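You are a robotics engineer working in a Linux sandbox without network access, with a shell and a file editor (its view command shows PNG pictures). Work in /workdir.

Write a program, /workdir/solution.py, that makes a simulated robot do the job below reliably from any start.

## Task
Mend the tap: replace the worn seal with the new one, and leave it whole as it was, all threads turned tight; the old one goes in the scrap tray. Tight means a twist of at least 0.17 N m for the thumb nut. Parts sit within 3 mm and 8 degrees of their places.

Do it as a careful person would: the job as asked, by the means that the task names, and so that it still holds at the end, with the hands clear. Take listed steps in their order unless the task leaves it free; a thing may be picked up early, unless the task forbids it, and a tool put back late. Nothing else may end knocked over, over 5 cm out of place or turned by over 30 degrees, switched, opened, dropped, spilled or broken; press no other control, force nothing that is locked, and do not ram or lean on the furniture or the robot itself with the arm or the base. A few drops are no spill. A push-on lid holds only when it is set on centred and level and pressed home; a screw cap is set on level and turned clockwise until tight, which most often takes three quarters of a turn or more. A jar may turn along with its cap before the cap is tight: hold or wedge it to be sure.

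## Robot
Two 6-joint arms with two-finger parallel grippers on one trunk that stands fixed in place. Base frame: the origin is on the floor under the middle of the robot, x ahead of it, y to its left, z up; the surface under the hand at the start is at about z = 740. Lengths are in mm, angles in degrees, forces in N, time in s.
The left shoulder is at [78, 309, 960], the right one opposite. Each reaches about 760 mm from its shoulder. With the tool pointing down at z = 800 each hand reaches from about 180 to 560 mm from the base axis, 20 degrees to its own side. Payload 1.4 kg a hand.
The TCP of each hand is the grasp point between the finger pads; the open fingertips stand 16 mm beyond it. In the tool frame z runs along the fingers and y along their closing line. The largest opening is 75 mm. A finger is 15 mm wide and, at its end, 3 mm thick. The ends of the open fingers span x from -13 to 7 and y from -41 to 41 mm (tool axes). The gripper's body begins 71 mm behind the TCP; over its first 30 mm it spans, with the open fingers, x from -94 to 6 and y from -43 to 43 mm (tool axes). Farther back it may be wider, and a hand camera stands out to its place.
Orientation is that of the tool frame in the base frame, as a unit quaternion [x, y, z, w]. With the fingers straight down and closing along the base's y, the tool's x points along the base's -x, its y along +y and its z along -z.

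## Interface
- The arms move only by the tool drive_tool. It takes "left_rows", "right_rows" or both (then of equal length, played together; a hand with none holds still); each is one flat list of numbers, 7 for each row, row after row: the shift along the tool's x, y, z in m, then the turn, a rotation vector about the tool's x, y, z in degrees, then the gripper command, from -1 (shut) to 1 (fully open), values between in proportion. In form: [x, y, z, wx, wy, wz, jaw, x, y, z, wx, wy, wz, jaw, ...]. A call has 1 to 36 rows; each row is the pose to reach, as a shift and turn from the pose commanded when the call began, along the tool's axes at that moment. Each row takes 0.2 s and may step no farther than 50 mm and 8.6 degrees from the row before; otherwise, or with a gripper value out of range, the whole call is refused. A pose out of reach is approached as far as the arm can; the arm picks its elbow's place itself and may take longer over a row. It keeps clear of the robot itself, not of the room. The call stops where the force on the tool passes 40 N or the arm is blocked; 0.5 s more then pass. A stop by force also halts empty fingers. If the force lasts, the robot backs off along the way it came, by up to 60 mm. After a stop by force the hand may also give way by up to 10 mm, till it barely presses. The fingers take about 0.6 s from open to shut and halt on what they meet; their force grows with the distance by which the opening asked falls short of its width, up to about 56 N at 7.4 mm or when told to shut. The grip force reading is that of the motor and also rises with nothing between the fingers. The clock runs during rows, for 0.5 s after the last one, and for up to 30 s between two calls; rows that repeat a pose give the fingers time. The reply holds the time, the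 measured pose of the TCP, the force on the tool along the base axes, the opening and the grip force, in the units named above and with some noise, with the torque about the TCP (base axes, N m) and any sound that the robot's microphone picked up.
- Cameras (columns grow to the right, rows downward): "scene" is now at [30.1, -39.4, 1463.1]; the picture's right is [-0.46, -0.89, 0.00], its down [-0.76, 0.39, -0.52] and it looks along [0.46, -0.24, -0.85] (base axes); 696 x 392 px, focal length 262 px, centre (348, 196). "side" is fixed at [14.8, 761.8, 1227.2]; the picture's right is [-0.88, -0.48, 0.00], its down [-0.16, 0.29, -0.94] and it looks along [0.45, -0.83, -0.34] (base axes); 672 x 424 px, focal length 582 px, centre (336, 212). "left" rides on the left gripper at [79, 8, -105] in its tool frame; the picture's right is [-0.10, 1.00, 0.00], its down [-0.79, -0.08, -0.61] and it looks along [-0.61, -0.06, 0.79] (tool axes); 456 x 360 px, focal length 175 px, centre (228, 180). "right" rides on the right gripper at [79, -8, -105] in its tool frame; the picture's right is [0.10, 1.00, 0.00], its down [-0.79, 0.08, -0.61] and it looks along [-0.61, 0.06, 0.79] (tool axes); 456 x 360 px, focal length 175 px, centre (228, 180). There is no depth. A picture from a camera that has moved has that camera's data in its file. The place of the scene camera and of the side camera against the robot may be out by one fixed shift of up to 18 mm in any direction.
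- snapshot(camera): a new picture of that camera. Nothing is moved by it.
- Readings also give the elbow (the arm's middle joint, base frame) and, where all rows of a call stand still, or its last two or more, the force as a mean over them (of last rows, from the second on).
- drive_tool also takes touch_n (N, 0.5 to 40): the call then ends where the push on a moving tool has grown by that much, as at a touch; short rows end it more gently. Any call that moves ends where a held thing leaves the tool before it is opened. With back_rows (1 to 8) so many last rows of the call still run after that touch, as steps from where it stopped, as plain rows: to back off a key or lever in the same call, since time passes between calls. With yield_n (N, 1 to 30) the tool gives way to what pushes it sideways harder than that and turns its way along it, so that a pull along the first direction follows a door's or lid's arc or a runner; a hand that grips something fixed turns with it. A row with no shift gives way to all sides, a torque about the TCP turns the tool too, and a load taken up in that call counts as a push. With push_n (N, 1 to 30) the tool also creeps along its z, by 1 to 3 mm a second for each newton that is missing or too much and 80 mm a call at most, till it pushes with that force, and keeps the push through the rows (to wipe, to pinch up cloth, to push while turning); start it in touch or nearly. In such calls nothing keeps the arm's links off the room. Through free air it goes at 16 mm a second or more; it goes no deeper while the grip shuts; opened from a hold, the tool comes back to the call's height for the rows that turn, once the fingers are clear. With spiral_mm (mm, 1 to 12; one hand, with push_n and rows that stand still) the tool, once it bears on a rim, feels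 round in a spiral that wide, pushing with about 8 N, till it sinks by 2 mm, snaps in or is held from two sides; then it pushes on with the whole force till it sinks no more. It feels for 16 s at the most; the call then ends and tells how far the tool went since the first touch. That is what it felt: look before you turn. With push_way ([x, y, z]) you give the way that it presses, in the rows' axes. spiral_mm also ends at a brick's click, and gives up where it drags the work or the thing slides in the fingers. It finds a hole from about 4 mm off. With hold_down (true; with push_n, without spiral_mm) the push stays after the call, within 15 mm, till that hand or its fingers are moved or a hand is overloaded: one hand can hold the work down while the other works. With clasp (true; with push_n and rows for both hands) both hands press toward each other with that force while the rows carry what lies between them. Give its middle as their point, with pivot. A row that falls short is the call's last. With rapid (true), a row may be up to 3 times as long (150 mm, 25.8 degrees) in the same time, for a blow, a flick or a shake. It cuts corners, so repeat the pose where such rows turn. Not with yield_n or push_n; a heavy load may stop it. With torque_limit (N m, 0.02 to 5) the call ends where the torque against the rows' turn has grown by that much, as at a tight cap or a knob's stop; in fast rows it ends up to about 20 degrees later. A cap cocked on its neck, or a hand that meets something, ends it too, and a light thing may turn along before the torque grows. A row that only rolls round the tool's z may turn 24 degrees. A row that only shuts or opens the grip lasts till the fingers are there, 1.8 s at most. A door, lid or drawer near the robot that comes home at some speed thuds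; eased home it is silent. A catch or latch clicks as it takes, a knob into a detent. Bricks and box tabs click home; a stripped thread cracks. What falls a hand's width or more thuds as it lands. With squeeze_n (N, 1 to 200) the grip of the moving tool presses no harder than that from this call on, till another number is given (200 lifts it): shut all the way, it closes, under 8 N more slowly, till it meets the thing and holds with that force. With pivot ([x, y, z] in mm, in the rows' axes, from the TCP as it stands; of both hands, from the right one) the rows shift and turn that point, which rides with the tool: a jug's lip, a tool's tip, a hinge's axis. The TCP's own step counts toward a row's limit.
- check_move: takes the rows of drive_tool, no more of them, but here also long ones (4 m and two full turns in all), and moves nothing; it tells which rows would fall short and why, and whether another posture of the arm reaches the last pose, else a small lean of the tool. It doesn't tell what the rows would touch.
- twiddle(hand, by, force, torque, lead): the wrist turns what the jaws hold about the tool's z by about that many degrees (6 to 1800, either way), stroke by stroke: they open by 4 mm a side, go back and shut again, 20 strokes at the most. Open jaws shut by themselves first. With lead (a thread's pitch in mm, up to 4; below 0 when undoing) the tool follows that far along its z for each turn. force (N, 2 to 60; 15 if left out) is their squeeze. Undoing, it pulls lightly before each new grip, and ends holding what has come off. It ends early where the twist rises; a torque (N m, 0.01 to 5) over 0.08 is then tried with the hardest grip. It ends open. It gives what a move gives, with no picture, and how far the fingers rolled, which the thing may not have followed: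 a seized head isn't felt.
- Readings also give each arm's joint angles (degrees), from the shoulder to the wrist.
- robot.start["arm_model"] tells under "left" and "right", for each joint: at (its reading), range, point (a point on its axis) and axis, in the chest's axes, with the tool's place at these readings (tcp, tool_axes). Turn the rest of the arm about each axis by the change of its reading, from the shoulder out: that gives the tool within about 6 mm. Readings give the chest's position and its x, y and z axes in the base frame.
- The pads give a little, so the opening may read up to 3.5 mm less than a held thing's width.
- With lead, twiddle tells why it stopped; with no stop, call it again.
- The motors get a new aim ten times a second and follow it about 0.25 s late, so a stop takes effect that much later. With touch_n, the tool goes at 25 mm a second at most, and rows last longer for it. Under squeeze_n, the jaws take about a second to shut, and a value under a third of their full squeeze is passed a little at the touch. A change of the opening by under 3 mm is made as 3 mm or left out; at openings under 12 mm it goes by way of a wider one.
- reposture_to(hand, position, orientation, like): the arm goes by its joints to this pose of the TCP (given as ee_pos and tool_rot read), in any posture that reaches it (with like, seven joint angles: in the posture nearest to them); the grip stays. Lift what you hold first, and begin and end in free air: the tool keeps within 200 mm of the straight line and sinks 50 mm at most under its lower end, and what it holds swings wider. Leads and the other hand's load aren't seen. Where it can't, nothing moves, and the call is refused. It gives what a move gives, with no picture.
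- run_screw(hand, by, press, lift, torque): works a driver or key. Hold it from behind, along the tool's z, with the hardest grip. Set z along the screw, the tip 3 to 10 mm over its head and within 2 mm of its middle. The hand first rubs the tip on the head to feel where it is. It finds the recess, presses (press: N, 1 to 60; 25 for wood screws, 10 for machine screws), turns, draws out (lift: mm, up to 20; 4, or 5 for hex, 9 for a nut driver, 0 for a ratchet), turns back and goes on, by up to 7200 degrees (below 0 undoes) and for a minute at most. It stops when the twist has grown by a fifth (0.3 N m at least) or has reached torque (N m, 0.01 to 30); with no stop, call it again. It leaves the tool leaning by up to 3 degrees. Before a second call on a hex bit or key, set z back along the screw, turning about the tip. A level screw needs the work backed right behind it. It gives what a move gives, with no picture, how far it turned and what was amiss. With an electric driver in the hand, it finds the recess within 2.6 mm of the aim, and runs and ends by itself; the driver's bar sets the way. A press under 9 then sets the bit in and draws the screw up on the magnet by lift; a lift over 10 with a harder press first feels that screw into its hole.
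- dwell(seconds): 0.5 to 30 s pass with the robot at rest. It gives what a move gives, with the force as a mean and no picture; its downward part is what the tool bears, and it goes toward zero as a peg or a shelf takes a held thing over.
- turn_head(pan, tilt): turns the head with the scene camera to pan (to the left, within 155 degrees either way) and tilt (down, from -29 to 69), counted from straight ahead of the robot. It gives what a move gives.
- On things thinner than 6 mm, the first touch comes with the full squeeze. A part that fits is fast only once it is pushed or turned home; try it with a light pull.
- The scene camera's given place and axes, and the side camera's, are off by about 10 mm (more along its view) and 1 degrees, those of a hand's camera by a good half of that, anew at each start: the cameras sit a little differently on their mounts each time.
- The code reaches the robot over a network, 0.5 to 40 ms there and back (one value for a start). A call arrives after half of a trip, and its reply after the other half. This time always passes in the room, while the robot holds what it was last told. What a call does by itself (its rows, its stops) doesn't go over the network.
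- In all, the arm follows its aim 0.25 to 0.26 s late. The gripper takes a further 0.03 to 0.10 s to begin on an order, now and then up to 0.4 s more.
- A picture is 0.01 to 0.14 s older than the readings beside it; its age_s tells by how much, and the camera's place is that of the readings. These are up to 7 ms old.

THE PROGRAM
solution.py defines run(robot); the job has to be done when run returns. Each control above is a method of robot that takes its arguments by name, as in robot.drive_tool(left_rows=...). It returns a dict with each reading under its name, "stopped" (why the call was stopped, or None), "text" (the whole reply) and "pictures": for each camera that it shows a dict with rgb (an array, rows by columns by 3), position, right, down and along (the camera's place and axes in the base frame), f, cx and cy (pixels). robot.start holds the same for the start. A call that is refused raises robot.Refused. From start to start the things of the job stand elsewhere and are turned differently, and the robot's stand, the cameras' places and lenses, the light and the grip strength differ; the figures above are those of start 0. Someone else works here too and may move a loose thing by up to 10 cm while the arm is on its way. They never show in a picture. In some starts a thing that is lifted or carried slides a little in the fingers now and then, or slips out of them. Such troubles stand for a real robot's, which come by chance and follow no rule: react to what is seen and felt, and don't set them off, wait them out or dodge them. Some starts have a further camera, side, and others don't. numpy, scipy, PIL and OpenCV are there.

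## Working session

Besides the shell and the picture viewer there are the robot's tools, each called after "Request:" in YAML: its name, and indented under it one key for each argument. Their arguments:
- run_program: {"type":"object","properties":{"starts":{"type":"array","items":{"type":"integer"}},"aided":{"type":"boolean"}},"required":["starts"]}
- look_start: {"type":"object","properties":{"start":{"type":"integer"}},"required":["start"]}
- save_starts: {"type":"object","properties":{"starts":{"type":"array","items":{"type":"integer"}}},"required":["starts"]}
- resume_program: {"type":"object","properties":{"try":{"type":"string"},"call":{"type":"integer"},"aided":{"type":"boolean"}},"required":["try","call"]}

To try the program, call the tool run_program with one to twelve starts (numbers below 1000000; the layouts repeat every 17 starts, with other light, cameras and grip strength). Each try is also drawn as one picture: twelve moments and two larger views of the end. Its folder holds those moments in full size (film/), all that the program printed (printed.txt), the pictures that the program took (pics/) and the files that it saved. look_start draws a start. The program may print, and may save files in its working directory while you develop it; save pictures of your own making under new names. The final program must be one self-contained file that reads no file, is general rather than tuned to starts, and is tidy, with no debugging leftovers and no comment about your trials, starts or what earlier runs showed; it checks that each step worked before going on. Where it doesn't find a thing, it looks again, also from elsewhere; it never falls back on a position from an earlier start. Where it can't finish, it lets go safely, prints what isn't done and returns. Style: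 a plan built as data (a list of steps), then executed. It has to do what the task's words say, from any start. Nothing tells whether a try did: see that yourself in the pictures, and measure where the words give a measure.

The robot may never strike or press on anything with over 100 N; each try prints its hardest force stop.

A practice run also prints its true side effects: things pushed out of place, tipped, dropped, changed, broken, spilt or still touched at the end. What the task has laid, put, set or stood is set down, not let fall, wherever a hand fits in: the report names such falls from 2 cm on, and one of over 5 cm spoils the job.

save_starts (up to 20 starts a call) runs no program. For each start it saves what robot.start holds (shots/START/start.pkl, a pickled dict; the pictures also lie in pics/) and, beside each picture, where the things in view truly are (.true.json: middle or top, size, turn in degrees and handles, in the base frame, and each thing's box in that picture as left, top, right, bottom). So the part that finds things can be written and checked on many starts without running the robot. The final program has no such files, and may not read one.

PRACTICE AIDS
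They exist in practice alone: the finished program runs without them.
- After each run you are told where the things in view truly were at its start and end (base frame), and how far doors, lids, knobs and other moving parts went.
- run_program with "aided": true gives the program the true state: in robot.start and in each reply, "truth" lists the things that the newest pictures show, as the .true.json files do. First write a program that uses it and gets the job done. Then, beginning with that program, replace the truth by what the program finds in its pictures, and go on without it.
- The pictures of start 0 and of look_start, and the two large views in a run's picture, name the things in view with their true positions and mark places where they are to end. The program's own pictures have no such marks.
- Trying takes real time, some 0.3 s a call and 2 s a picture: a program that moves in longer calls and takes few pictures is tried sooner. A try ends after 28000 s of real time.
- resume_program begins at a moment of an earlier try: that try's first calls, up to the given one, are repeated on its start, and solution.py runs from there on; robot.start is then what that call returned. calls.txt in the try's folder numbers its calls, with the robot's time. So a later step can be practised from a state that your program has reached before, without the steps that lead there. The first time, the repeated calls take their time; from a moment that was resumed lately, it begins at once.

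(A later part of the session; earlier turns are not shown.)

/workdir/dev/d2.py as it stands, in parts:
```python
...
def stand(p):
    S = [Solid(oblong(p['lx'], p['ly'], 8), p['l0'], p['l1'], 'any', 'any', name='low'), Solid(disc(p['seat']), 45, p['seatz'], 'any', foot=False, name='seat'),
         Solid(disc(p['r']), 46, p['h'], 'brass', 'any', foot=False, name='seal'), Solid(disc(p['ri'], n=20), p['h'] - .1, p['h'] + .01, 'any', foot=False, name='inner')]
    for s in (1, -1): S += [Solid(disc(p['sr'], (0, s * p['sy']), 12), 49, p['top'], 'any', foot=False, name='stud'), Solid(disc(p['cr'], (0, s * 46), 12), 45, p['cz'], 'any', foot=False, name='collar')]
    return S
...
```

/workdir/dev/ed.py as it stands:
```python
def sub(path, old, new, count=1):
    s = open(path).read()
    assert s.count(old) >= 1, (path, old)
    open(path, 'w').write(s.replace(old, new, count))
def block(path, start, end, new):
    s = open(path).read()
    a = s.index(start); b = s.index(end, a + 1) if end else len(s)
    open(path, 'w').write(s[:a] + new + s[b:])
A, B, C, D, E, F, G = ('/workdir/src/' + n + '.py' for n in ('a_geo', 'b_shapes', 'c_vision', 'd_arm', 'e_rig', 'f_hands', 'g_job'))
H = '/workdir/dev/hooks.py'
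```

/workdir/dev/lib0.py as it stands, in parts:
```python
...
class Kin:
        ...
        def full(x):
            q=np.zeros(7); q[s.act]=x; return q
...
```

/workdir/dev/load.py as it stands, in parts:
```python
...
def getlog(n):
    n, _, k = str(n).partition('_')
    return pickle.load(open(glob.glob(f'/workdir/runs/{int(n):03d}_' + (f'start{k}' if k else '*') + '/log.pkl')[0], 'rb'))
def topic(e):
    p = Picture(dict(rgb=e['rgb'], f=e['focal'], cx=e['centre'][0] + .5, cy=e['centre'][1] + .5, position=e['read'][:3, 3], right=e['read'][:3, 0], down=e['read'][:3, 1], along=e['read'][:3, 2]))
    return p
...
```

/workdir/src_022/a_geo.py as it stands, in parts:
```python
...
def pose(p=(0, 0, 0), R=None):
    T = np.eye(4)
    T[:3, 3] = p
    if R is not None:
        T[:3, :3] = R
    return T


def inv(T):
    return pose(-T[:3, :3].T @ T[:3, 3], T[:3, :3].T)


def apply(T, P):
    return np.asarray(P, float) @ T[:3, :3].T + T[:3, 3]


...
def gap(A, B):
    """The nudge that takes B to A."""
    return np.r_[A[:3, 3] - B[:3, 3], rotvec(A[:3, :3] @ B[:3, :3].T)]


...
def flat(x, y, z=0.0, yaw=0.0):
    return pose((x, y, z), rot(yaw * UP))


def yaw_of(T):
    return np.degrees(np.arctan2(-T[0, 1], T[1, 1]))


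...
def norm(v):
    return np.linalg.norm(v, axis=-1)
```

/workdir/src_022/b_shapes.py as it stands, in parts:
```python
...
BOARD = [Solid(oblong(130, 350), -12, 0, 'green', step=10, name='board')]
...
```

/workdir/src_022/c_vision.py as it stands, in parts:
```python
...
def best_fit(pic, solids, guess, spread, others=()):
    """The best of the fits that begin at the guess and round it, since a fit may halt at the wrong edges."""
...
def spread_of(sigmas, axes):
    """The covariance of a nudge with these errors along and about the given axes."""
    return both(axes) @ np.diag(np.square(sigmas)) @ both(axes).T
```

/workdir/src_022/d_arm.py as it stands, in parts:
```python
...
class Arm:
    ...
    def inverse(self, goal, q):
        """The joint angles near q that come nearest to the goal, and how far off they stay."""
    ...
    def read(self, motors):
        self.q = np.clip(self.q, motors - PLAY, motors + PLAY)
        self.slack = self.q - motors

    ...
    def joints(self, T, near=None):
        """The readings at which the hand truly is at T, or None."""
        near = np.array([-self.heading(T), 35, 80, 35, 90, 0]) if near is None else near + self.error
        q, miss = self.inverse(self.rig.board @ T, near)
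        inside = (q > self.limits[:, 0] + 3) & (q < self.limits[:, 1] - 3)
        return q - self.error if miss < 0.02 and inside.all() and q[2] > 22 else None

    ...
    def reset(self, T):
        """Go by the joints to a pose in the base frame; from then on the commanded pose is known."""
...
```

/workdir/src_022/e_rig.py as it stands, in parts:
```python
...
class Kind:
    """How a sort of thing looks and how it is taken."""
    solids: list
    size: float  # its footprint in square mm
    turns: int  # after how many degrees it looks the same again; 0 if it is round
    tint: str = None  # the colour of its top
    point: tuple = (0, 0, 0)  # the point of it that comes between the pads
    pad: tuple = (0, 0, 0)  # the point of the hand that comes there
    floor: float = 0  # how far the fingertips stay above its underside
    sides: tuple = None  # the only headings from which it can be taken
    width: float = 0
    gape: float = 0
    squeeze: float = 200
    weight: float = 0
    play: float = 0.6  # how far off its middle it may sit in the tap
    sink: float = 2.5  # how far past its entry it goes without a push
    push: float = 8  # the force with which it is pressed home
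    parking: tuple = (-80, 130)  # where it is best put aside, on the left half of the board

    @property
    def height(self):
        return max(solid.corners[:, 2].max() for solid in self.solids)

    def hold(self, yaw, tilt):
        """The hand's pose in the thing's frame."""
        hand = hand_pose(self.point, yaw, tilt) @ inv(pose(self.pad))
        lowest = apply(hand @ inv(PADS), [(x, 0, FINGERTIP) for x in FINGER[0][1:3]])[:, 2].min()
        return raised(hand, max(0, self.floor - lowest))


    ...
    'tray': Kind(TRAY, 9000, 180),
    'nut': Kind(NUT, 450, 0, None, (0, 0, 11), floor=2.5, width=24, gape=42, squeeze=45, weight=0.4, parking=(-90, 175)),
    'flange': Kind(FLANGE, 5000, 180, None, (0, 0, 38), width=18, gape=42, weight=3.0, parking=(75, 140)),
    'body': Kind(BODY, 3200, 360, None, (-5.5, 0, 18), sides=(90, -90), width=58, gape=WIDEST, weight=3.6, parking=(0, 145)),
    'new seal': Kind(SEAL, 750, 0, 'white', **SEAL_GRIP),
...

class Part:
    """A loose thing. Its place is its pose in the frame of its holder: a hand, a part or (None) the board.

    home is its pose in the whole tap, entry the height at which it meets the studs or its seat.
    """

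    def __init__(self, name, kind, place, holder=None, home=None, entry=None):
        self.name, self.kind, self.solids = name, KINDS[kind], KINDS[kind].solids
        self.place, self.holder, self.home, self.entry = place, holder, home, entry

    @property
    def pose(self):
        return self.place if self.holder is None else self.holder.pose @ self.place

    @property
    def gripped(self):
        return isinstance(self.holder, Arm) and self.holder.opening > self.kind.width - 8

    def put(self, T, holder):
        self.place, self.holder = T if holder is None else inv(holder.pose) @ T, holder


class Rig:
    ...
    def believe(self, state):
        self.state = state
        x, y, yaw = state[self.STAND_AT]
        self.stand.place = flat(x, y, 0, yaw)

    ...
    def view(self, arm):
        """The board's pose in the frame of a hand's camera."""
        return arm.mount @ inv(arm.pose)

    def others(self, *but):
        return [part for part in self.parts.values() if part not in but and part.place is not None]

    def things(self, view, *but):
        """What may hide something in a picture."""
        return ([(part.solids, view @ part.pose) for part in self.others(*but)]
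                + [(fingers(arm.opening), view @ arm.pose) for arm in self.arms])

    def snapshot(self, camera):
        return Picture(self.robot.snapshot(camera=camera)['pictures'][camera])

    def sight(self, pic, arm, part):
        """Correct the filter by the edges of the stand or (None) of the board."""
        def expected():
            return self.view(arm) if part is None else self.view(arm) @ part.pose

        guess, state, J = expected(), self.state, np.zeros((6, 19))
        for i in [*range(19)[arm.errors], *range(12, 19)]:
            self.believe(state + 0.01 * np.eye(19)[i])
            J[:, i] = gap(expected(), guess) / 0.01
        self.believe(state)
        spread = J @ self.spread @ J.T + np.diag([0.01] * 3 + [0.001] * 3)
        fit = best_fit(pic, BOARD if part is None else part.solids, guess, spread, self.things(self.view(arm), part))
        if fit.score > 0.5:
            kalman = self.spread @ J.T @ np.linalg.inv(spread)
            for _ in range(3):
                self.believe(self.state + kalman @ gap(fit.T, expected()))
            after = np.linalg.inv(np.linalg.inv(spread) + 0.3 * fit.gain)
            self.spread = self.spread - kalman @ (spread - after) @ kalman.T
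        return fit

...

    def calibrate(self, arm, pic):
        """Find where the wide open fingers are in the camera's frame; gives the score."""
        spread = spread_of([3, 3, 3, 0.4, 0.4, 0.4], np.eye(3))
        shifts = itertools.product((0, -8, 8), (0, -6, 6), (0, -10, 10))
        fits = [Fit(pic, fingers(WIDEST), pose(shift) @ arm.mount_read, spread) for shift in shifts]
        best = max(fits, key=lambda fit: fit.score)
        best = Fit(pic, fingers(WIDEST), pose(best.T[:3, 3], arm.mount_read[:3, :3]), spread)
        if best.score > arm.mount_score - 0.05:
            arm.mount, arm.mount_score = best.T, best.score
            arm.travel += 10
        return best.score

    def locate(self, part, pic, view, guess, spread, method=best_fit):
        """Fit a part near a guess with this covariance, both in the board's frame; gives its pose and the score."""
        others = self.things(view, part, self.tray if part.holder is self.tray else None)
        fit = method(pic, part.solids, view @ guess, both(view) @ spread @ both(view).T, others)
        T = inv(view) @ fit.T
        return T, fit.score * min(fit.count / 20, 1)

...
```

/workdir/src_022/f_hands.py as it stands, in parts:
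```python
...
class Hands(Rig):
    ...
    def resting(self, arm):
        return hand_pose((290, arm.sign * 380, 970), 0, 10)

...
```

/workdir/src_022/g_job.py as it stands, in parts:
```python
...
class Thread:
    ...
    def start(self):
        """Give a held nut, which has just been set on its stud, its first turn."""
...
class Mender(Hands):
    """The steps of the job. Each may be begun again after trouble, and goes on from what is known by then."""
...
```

View /workdir/pics/m.png

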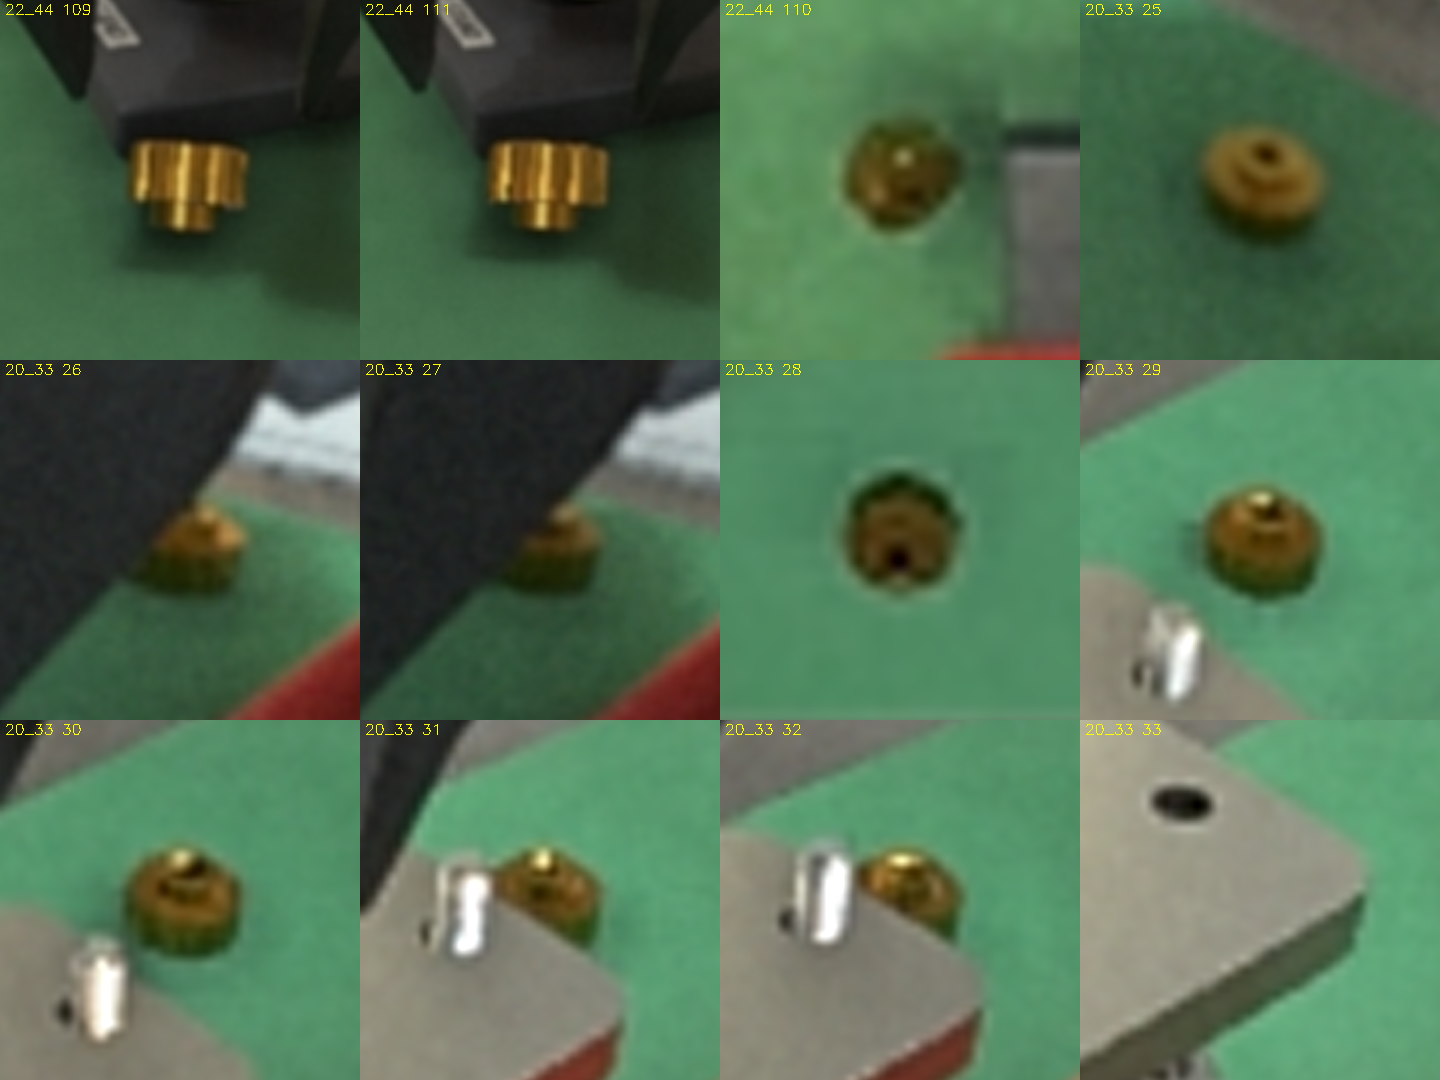

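```bash
cd /workdir/dev
python3 - <<'EOF'
from ed import *
block(E, "    def sight(self, pic, arm, part):", "    def calibrate(", '''    def sight(self, pic, arm, part, loose):
        """Correct the filter by the edges of a part or (None) the board, which may be off its place by loose."""
        def expected():
            return self.view(arm) if part is None else self.view(arm) @ part.pose

        guess, state, J = expected(), self.state, np.zeros((6, 19))
        for i in [*range(19)[arm.errors], *range(12, 19)]:
            self.believe(state + 0.01 * np.eye(19)[i])
            J[:, i] = gap(expected(), guess) / 0.01
        self.believe(state)
        spread = J @ self.spread @ J.T + spread_of(loose, self.view(arm))
        fit = best_fit(pic, BOARD if part is None else part.solids, guess, spread, self.things(self.view(arm), part))
        if fit.score > (0.5 if part in (None, self.stand) else 0.65):
            kalman = self.spread @ J.T @ np.linalg.inv(spread)
            for _ in range(3):
                self.believe(state + kalman @ (gap(fit.T, expected()) + J @ (self.state - state)))
            after = np.linalg.inv(np.linalg.inv(spread) + 0.3 * fit.gain)
            self.spread = self.spread - kalman @ (spread - after) @ kalman.T
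        return fit

    def look(self, arm):
        """Take a picture with a hand's camera and learn from it where the hand truly is."""
        pic = self.snapshot(arm.side)
        arm.read(arm.inverse(pic.read @ arm.mount_read, arm.q)[0])
        drift = np.minimum(0.03 * arm.travel, 0.8) + 0.1 * np.minimum(arm.travel + 0.5, 1.2)
        arm.travel = np.zeros(6)
        state, spread, trials = self.state, self.spread, []
        for doubt, shove, cost in (0, 0.1, 0), (0.7, 0.1, 0.02), (0.7, 5, 0.06):
            self.believe(state)
            self.spread = spread.copy()
            self.spread[arm.errors, arm.errors] += np.diag((doubt + drift) ** 2)
            self.spread[self.STAND_AT, self.STAND_AT] += np.diag([1, 1, 0.25]) * shove ** 2
            fits = [self.sight(pic, arm, None, LOOSE_BOARD), self.sight(pic, arm, self.stand, LOOSE_STAND)]
            score = sum(fit.score * fit.count for fit in fits) / max(sum(fit.count for fit in fits), 1)
            trials.append((score - cost, self.state, self.spread, fits))
            if score > 0.82:
                break
        pic.score, state, self.spread, pic.fits = max(trials, key=lambda trial: trial[0])
        self.believe(state)
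        for part in self.others():
            if part.holder is self.stand and part.kind.loose and USE(part):
                self.sight(pic, arm, part, part.kind.loose)
        return pic

''')
sub(E, "    parking: tuple", "    loose: tuple = None  # how well its pose in the tap is known, where it helps to place the hand\n    parking: tuple")
sub(E, "weight=0.4, parking", "weight=0.4, loose=(0.15, 0.15, 0.8, 0.3, 0.3, 0.01), parking")
sub(E, "weight=3.0, parking", "weight=3.0, loose=(0.5, 0.5, 0.15, 0.1, 0.1, 0.6), parking")
sub(E, "weight=3.6, parking", "weight=3.6, loose=(0.5, 0.5, 0.15, 0.1, 0.1, 0.6), parking")
sub(E, "class Part:", "LOOSE_BOARD = (1.5, 1.5, 0.3, 0.05, 0.05, 0.05)\nLOOSE_STAND = (0.1, 0.1, 0.1, 0.03, 0.03, 0.03)\nUSE = lambda part: True\n\n\nclass Part:")
EOF
cat > t14.py <<'EOF'
# t14.py variant starts... : replay the looks of run 022 and measure errors against the truth, relative to the stand
from load import *
import time, multiprocessing as mp
TRUE = {'left nut': 'thumb nut', 'right nut': 'thumb nut', 'flange': 'nozzle flange', 'body': 'valve body'}
MID = {'body': (-5.5, -16, 17), 'flange': (0, 0, 29), 'left nut': (0, 0, 8), 'right nut': (0, 0, 8), 'new seal': (0, 0, 6), 'worn seal': (0, 0, 6)}
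class R:
    def __init__(s, start): s.start = start
def one(job):
    variant, k = job
    exec(variant, globals())
    log = getlog(f'22_{k}'); m = Mender(R(pickle.load(open(f"/workdir/shots/{k % 17}/start.pkl", 'rb')))); out = []; first = True
    st = pickle.load(open(f'/workdir/runs/022_start{k}/ck_1.pkl', 'rb'))
    for a in m.arms: vars(a).update(st['arms'][a.side])
    for i, e in enumerate(log[:135]):
        if e['side'] == 'scene':
            if first: B = e['read'] @ e['view']; m.state[12:16] = *B[:3, 3], yaw_of(B)
            continue
        if first: m.state[16:] = e['state'][16:]; m.believe(m.state); m.spread[16:, 16:] = np.diag([4, 2, 1]); first = False
        arm = getattr(m, e['side'])
        if e['tag'] == 'cal': arm.travel += 10; continue
        pic = topic(e); m.snapshot = lambda c: pic
        arm.travel += np.abs(arm.q - e['q']) + (0 if i and e['n'] - log[i - 1]['n'] < 8 else 30); arm.q = e['q'].copy(); arm.mount, arm.opening = e['mount'], e['opening']
        other = m.left if arm is m.right else m.right; other.q = other.joints(inv(m.board) @ m.resting(other))
        S, H = e['parts']['stand'], e['hands'][e['side']][0]; held = None
        for name, p in m.parts.items():
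            if name == 'stand': continue
            T = e['parts'].get(name); p.holder = None; p.place = T
            if T is None: continue
            L = inv(S) @ T
            inhand = norm(apply(T, p.kind.point) - H[:3, 3]) < 16 and arm.opening < p.kind.width + 1.5 and arm.opening > 5
            if inhand: p.place, p.holder, held = inv(H) @ T, arm, p
            elif p.home is not None and norm((L - p.home)[:2, 3]) < 3 and L[2, 3] > 40: p.place, p.holder = L, m.stand
        m.look(arm)
        tr = e['truth'] or []; ts = [t for t in tr if t['name'] == 'tap stand']
        if not ts: continue
        St = flat(*(np.array(ts[0]['centre']) - (0, 0, 52)), ts[0]['yaw'] + 90)
        def err(p, T):
            c = [apply(inv(St), t['centre']) - apply(inv(m.stand.pose) @ T, MID[p.name]) for t in tr if t['name'] == TRUE.get(p.name, p.name)]
            return min(c, key=norm) if c else np.full(3, np.nan)
        if held and held.home is not None and norm((inv(m.stand.pose) @ held.pose - held.home)[:2, 3]) < 8:
            T, s = m.locate(held, pic, m.view(arm), held.pose, spread_of([1, .6, 1, .6, 2, .6], arm.pose))
            if s > .7: out.append(('held ' + held.name.split()[-1], *err(held, T), s, pic.score))
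        nut = m.parts[e['side'] + ' nut']
        if nut.holder is m.stand and norm(nut.pose[:3, 3] - arm.pose[:3, 3]) < 50 and 'screw' in e['tag']:
            T, s = m.locate(nut, pic, m.view(arm), nut.pose, np.diag(np.square([1.5, 1.5, 1.5, .1, .1, .01])))
            if s > .6: out.append(('free nut', *gap(T, nut.pose)[:2], err(nut, T)[2], s, pic.score))
    return out
if __name__ == '__main__':
    ks = list(map(int, sys.argv[2:])); t0 = time.time()
    with mp.Pool(2) as pool: res = pool.map(one, [(sys.argv[1], k) for k in ks], 1)
    print('==', sys.argv[1], f'{time.time() - t0:.0f}s')
    for tag in ('free nut', 'held nut', 'held seal', 'held body', 'held flange'):
        rows = [np.array([r[1:] for r in o if r[0] == tag]).reshape(-1, 5) for o in res]; A = np.vstack(rows)
        print(f'{tag:12}', len(A), 'mean', np.nanmean(A, 0).round(2), 'rms', np.sqrt(np.nanmean(A[:, :3] ** 2, 0)).round(2), 'max', np.nanmax(np.abs(A[:, :3]), 0).round(1))
        if 'nut' in tag: print('     ', *[f'{k}:{np.nanmean(r[:, :3], 0).round(1)}' for k, r in zip(ks, rows) if len(r)])
EOF
export OMP_NUM_THREADS=1 OPENBLAS_NUM_THREADS=1; time python3 t14.py "USE = lambda p: False; LOOSE_BOARD = LOOSE_STAND" 43 50 35 41 45 46 2>&1 | grep -v Warn
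```

```text
== USE = lambda p: False; LOOSE_BOARD = LOOSE_STAND 98s
free nut     136 mean [ 0.06  0.04 -0.7   0.92  0.93] rms [0.19 0.21 0.78] max [0.5 1.3 1.6]
      43:[ 0.1  0.1 -0.8] 50:[ 0.1 -0.  -0.6] 35:[ 0.   0.  -0.7] 41:[ 0.1  0.  -0.8] 45:[ 0.   0.1 -0.7] 46:[ 0.1  0.  -0.6]
held nut     117 mean [ 0.29  0.12 -1.06  0.94  0.95] rms [0.73 1.08 1.31] max [1.9 2.2 2.3]
      43:[-0.2  0.  -1. ] 50:[ 0.2 -1.3 -0.2] 35:[ 1.   0.8 -1.5] 41:[ 0.  -0.1 -1.3] 45:[ 0.1 -0.1 -0.9] 46:[ 0.   0.8 -1.4]
held seal    19 mean [0.11 0.22 0.11 0.85 0.92] rms [0.42 0.56 0.44] max [0.8 1.2 0.9]
held body    59 mean [-0.14 -0.3  -0.78  0.87  0.95] rms [0.44 0.46 0.84] max [1.3 1.  1.6]
held flange  40 mean [ 0.57 -0.11 -0.34  0.92  0.94] rms [0.83 0.4  0.58] max [1.6 1.  1.4]
real	1m38.603s
user	3m14.025s
sys	0m0.511s
```

```bash
cd /workdir/dev && export OMP_NUM_THREADS=1 OPENBLAS_NUM_THREADS=1; python3 t14.py "USE = lambda p: False" 43 50 35 41 45 46 2>&1 | grep -v Warn; python3 t14.py "USE = lambda p: True" 43 50 35 41 45 46 2>&1 | grep -v Warn;  python3 t14.py "USE = lambda p: p.name != 'body'" 43 50 35 41 45 46 2>&1 | grep -v Warn
for d in ../runs/022_start*; do echo $d $(sed -n '/===== 9/,$p' $d/printed.txt | grep -v "stops so" | grep -A2 DIP | grep -E "nut \[" | sed -E 's/.* nut \[ *([-0-9.]+) +([-0-9.]+) +([-0-9.]+) *\].*true-est \[ *[-0-9.]+ +[-0-9.]+ +([-0-9.]+) *\].*/\3(\4)/' | head -14); done
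```

```text
== USE = lambda p: False 106s
free nut     136 mean [ 0.06  0.04 -0.7   0.92  0.93] rms [0.19 0.21 0.78] max [0.5 1.3 1.6]
      43:[ 0.1  0.1 -0.8] 50:[ 0.1 -0.  -0.6] 35:[ 0.   0.  -0.7] 41:[ 0.1  0.  -0.8] 45:[ 0.   0.1 -0.7] 46:[ 0.1  0.  -0.6]
held nut     117 mean [ 0.29  0.12 -1.06  0.94  0.95] rms [0.73 1.08 1.31] max [1.9 2.2 2.3]
      43:[-0.2  0.  -1. ] 50:[ 0.2 -1.3 -0.2] 35:[ 1.   0.8 -1.5] 41:[ 0.  -0.1 -1.3] 45:[ 0.1 -0.1 -0.9] 46:[ 0.   0.8 -1.4]
held seal    19 mean [0.11 0.22 0.11 0.85 0.92] rms [0.42 0.56 0.44] max [0.8 1.2 0.9]
held body    59 mean [-0.14 -0.3  -0.78  0.87  0.95] rms [0.44 0.46 0.84] max [1.3 1.  1.6]
held flange  40 mean [ 0.57 -0.11 -0.34  0.92  0.94] rms [0.83 0.4  0.58] max [1.6 1.  1.4]
== USE = lambda p: True 99s
free nut     136 mean [ 0.06  0.04 -0.7   0.92  0.93] rms [0.19 0.21 0.78] max [0.5 1.3 1.6]
      43:[ 0.1  0.1 -0.8] 50:[ 0.1 -0.  -0.6] 35:[ 0.   0.  -0.7] 41:[ 0.1  0.  -0.8] 45:[ 0.   0.1 -0.7] 46:[ 0.1  0.  -0.6]
held nut     117 mean [ 0.29  0.12 -1.06  0.94  0.95] rms [0.73 1.08 1.31] max [1.9 2.2 2.3]
      43:[-0.2  0.  -1. ] 50:[ 0.2 -1.3 -0.2] 35:[ 1.   0.8 -1.5] 41:[ 0.  -0.1 -1.3] 45:[ 0.1 -0.1 -0.9] 46:[ 0.   0.8 -1.4]
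held seal    19 mean [0.11 0.22 0.11 0.85 0.92] rms [0.42 0.56 0.44] max [0.8 1.2 0.9]
held body    59 mean [-0.14 -0.3  -0.78  0.87  0.95] rms [0.44 0.46 0.84] max [1.3 1.  1.6]
held flange  40 mean [ 0.57 -0.11 -0.34  0.92  0.94] rms [0.83 0.4  0.58] max [1.6 1.  1.4]
== USE = lambda p: p.name != 'body' 103s
free nut     136 mean [ 0.06  0.04 -0.7   0.92  0.93] rms [0.19 0.21 0.78] max [0.5 1.3 1.6]
      43:[ 0.1  0.1 -0.8] 50:[ 0.1 -0.  -0.6] 35:[ 0.   0.  -0.7] 41:[ 0.1  0.  -0.8] 45:[ 0.   0.1 -0.7] 46:[ 0.1  0.  -0.6]
held nut     117 mean [ 0.29  0.12 -1.06  0.94  0.95] rms [0.73 1.08 1.31] max [1.9 2.2 2.3]
      43:[-0.2  0.  -1. ] 50:[ 0.2 -1.3 -0.2] 35:[ 1.   0.8 -1.5] 41:[ 0.  -0.1 -1.3] 45:[ 0.1 -0.1 -0.9] 46:[ 0.   0.8 -1.4]
held seal    19 mean [0.11 0.22 0.11 0.85 0.92] rms [0.42 0.56 0.44] max [0.8 1.2 0.9]
held body    59 mean [-0.14 -0.3  -0.78  0.87  0.95] rms [0.44 0.46 0.84] max [1.3 1.  1.6]
held flange  40 mean [ 0.57 -0.11 -0.34  0.92  0.94] rms [0.83 0.4  0.58] max [1.6 1.  1.4]
../runs/022_start34
../runs/022_start35 99.9(-0.9) 105.9(-1.9) 105.7(-1.7) 104.7(-1.6) 105.5(-1.5) 104.6(-1.6) 105.6(-1.6) 105.6(-1.6) 100.4(-1.4)
../runs/022_start36
../runs/022_start37 99.8(-0.8) 105.6(-0.6) 104.8(-0.8) 99.7(-0.7)
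../runs/022_start38 100.1(-1.1) 100.8(0.2)
../runs/022_start41 100.(-1.) 104.3(-1.3) 100.1(-1.1)
../runs/022_start42
../runs/022_start43 99.9(-0.9) 101.7(-1.7) 105.2(-1.2) 104.7(-1.7) 105.9(-0.9) 104.2(-1.2) 105.1(-1.1) 105.7(-0.7) 101.9(-0.9) 105.3(-1.3) 104.5(-1.5) 103.9(-0.9) 104.9(-1.9) 104.7(-1.7)
../runs/022_start44 99.4(-0.4)
../runs/022_start45 100.(-1.) 104.5(-1.5) 105.4(-1.4) 100.9(-1.9)
../runs/022_start46 104.(-1.) 103.9(-0.9) 103.9(-0.9) 99.7(-0.7) 106.1(-2.1) 106.(-2.) 105.5(-1.5) 105.9(-1.9) 105.8(-1.8) 105.8(-1.8) 105.8(-1.8) 100.5(-1.5)
../runs/022_start50 99.4(-0.4) 103.3(-0.3) 105.4(0.6) 103.2(-0.2) 101.6(0.4) 102.9(0.1) 103.6(0.4) 103.8(0.2) 99.(0.)
```

```bash
cd /workdir/dev && sed -i 's/exec(variant, globals())/exec(variant, vars(sys.modules["load"]))/' t14.py; export OMP_NUM_THREADS=1 OPENBLAS_NUM_THREADS=1; for v in "USE = lambda p: False; LOOSE_BOARD = LOOSE_STAND" "USE = lambda p: False" "USE = lambda p: p.name != 'body'"; do python3 t14.py "$v" 43 50 35 41 45 46 2>&1 | grep -v Warn; done
```

```text
== USE = lambda p: False; LOOSE_BOARD = LOOSE_STAND 80s
free nut     136 mean [-0.16 -0.05 -0.63  0.92  0.92] rms [0.32 0.31 0.72] max [1.8 1.5 2. ]
      43:[-0.2  0.1 -0.6] 50:[-0.1 -0.  -0.5] 35:[-0.2 -0.1 -0.7] 41:[-0.3 -0.2 -0.7] 45:[-0.1  0.  -0.7] 46:[-0.  -0.1 -0.6]
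held nut     118 mean [ 0.42  0.34 -0.97  0.94  0.94] rms [0.77 1.15 1.18] max [1.9 2.1 2.2]
      43:[ 0.4 -0.2 -0.8] 50:[-0.2 -1.1 -0.1] 35:[ 1.1  1.  -1.2] 41:[ 0.7  0.1 -1.1] 45:[ 0.3  0.3 -1.2] 46:[ 0.3  1.  -1.3]
held seal    19 mean [ 0.16  0.19 -0.02  0.85  0.91] rms [0.43 0.54 0.44] max [0.9 1.1 1.1]
held body    59 mean [-0.1  -0.37 -0.84  0.87  0.95] rms [0.44 0.51 0.91] max [1.2 1.1 1.6]
held flange  40 mean [ 1.05 -0.03 -0.37  0.92  0.93] rms [1.26 0.41 0.64] max [2.1 1.  1.9]
== USE = lambda p: False 81s
free nut     136 mean [-0.07 -0.02 -0.55  0.92  0.93] rms [0.29 0.23 0.62] max [1.5 0.9 1.2]
      43:[-0.2  0.1 -0.6] 50:[-0.1 -0.  -0.5] 35:[-0.1  0.  -0.5] 41:[-0.2 -0.1 -0.6] 45:[ 0.1 -0.  -0.6] 46:[ 0.1 -0.1 -0.5]
held nut     117 mean [ 0.19  0.29 -0.83  0.94  0.94] rms [0.74 1.14 1.08] max [1.8 2.1 2.1]
      43:[ 0.   0.1 -0.6] 50:[-0.3 -1.2  0. ] 35:[ 1.   1.  -1.1] 41:[ 0.4  0.  -0.9] 45:[-0.1  0.2 -1. ] 46:[-0.1  1.  -1.2]
held seal    19 mean [0.11 0.22 0.11 0.85 0.92] rms [0.42 0.56 0.44] max [0.8 1.2 0.9]
held body    59 mean [-0.12 -0.3  -0.78  0.87  0.95] rms [0.44 0.47 0.85] max [1.2 1.  1.6]
held flange  40 mean [ 0.74 -0.04 -0.26  0.92  0.94] rms [0.96 0.4  0.61] max [1.8 1.  1.8]
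== USE = lambda p: p.name != 'body' 92s
free nut     136 mean [ 0.02  0.03 -0.67  0.92  0.93] rms [0.19 0.17 0.75] max [0.7 0.4 1.6]
      43:[ 0.1  0.1 -0.8] 50:[ 0.  -0.  -0.6] 35:[-0.   0.1 -0.6] 41:[ 0.1  0.  -0.8] 45:[-0.   0.1 -0.7] 46:[ 0.   0.  -0.6]
held nut     117 mean [ 0.44  0.18 -1.06  0.94  0.94] rms [0.84 1.09 1.31] max [2.  2.2 2.3]
      43:[-0.2  0.1 -1. ] 50:[ 0.3 -1.3 -0.2] 35:[ 1.2  0.9 -1.5] 41:[ 0.1  0.  -1.3] 45:[ 0.4 -0.  -0.9] 46:[ 0.2  0.9 -1.4]
held seal    19 mean [0.11 0.22 0.11 0.85 0.92] rms [0.42 0.56 0.44] max [0.8 1.2 0.9]
held body    59 mean [-0.14 -0.3  -0.77  0.87  0.95] rms [0.44 0.46 0.84] max [1.3 1.  1.6]
held flange  40 mean [ 0.72 -0.01 -0.26  0.92  0.94] rms [0.92 0.39 0.62] max [1.7 1.  1.9]
```

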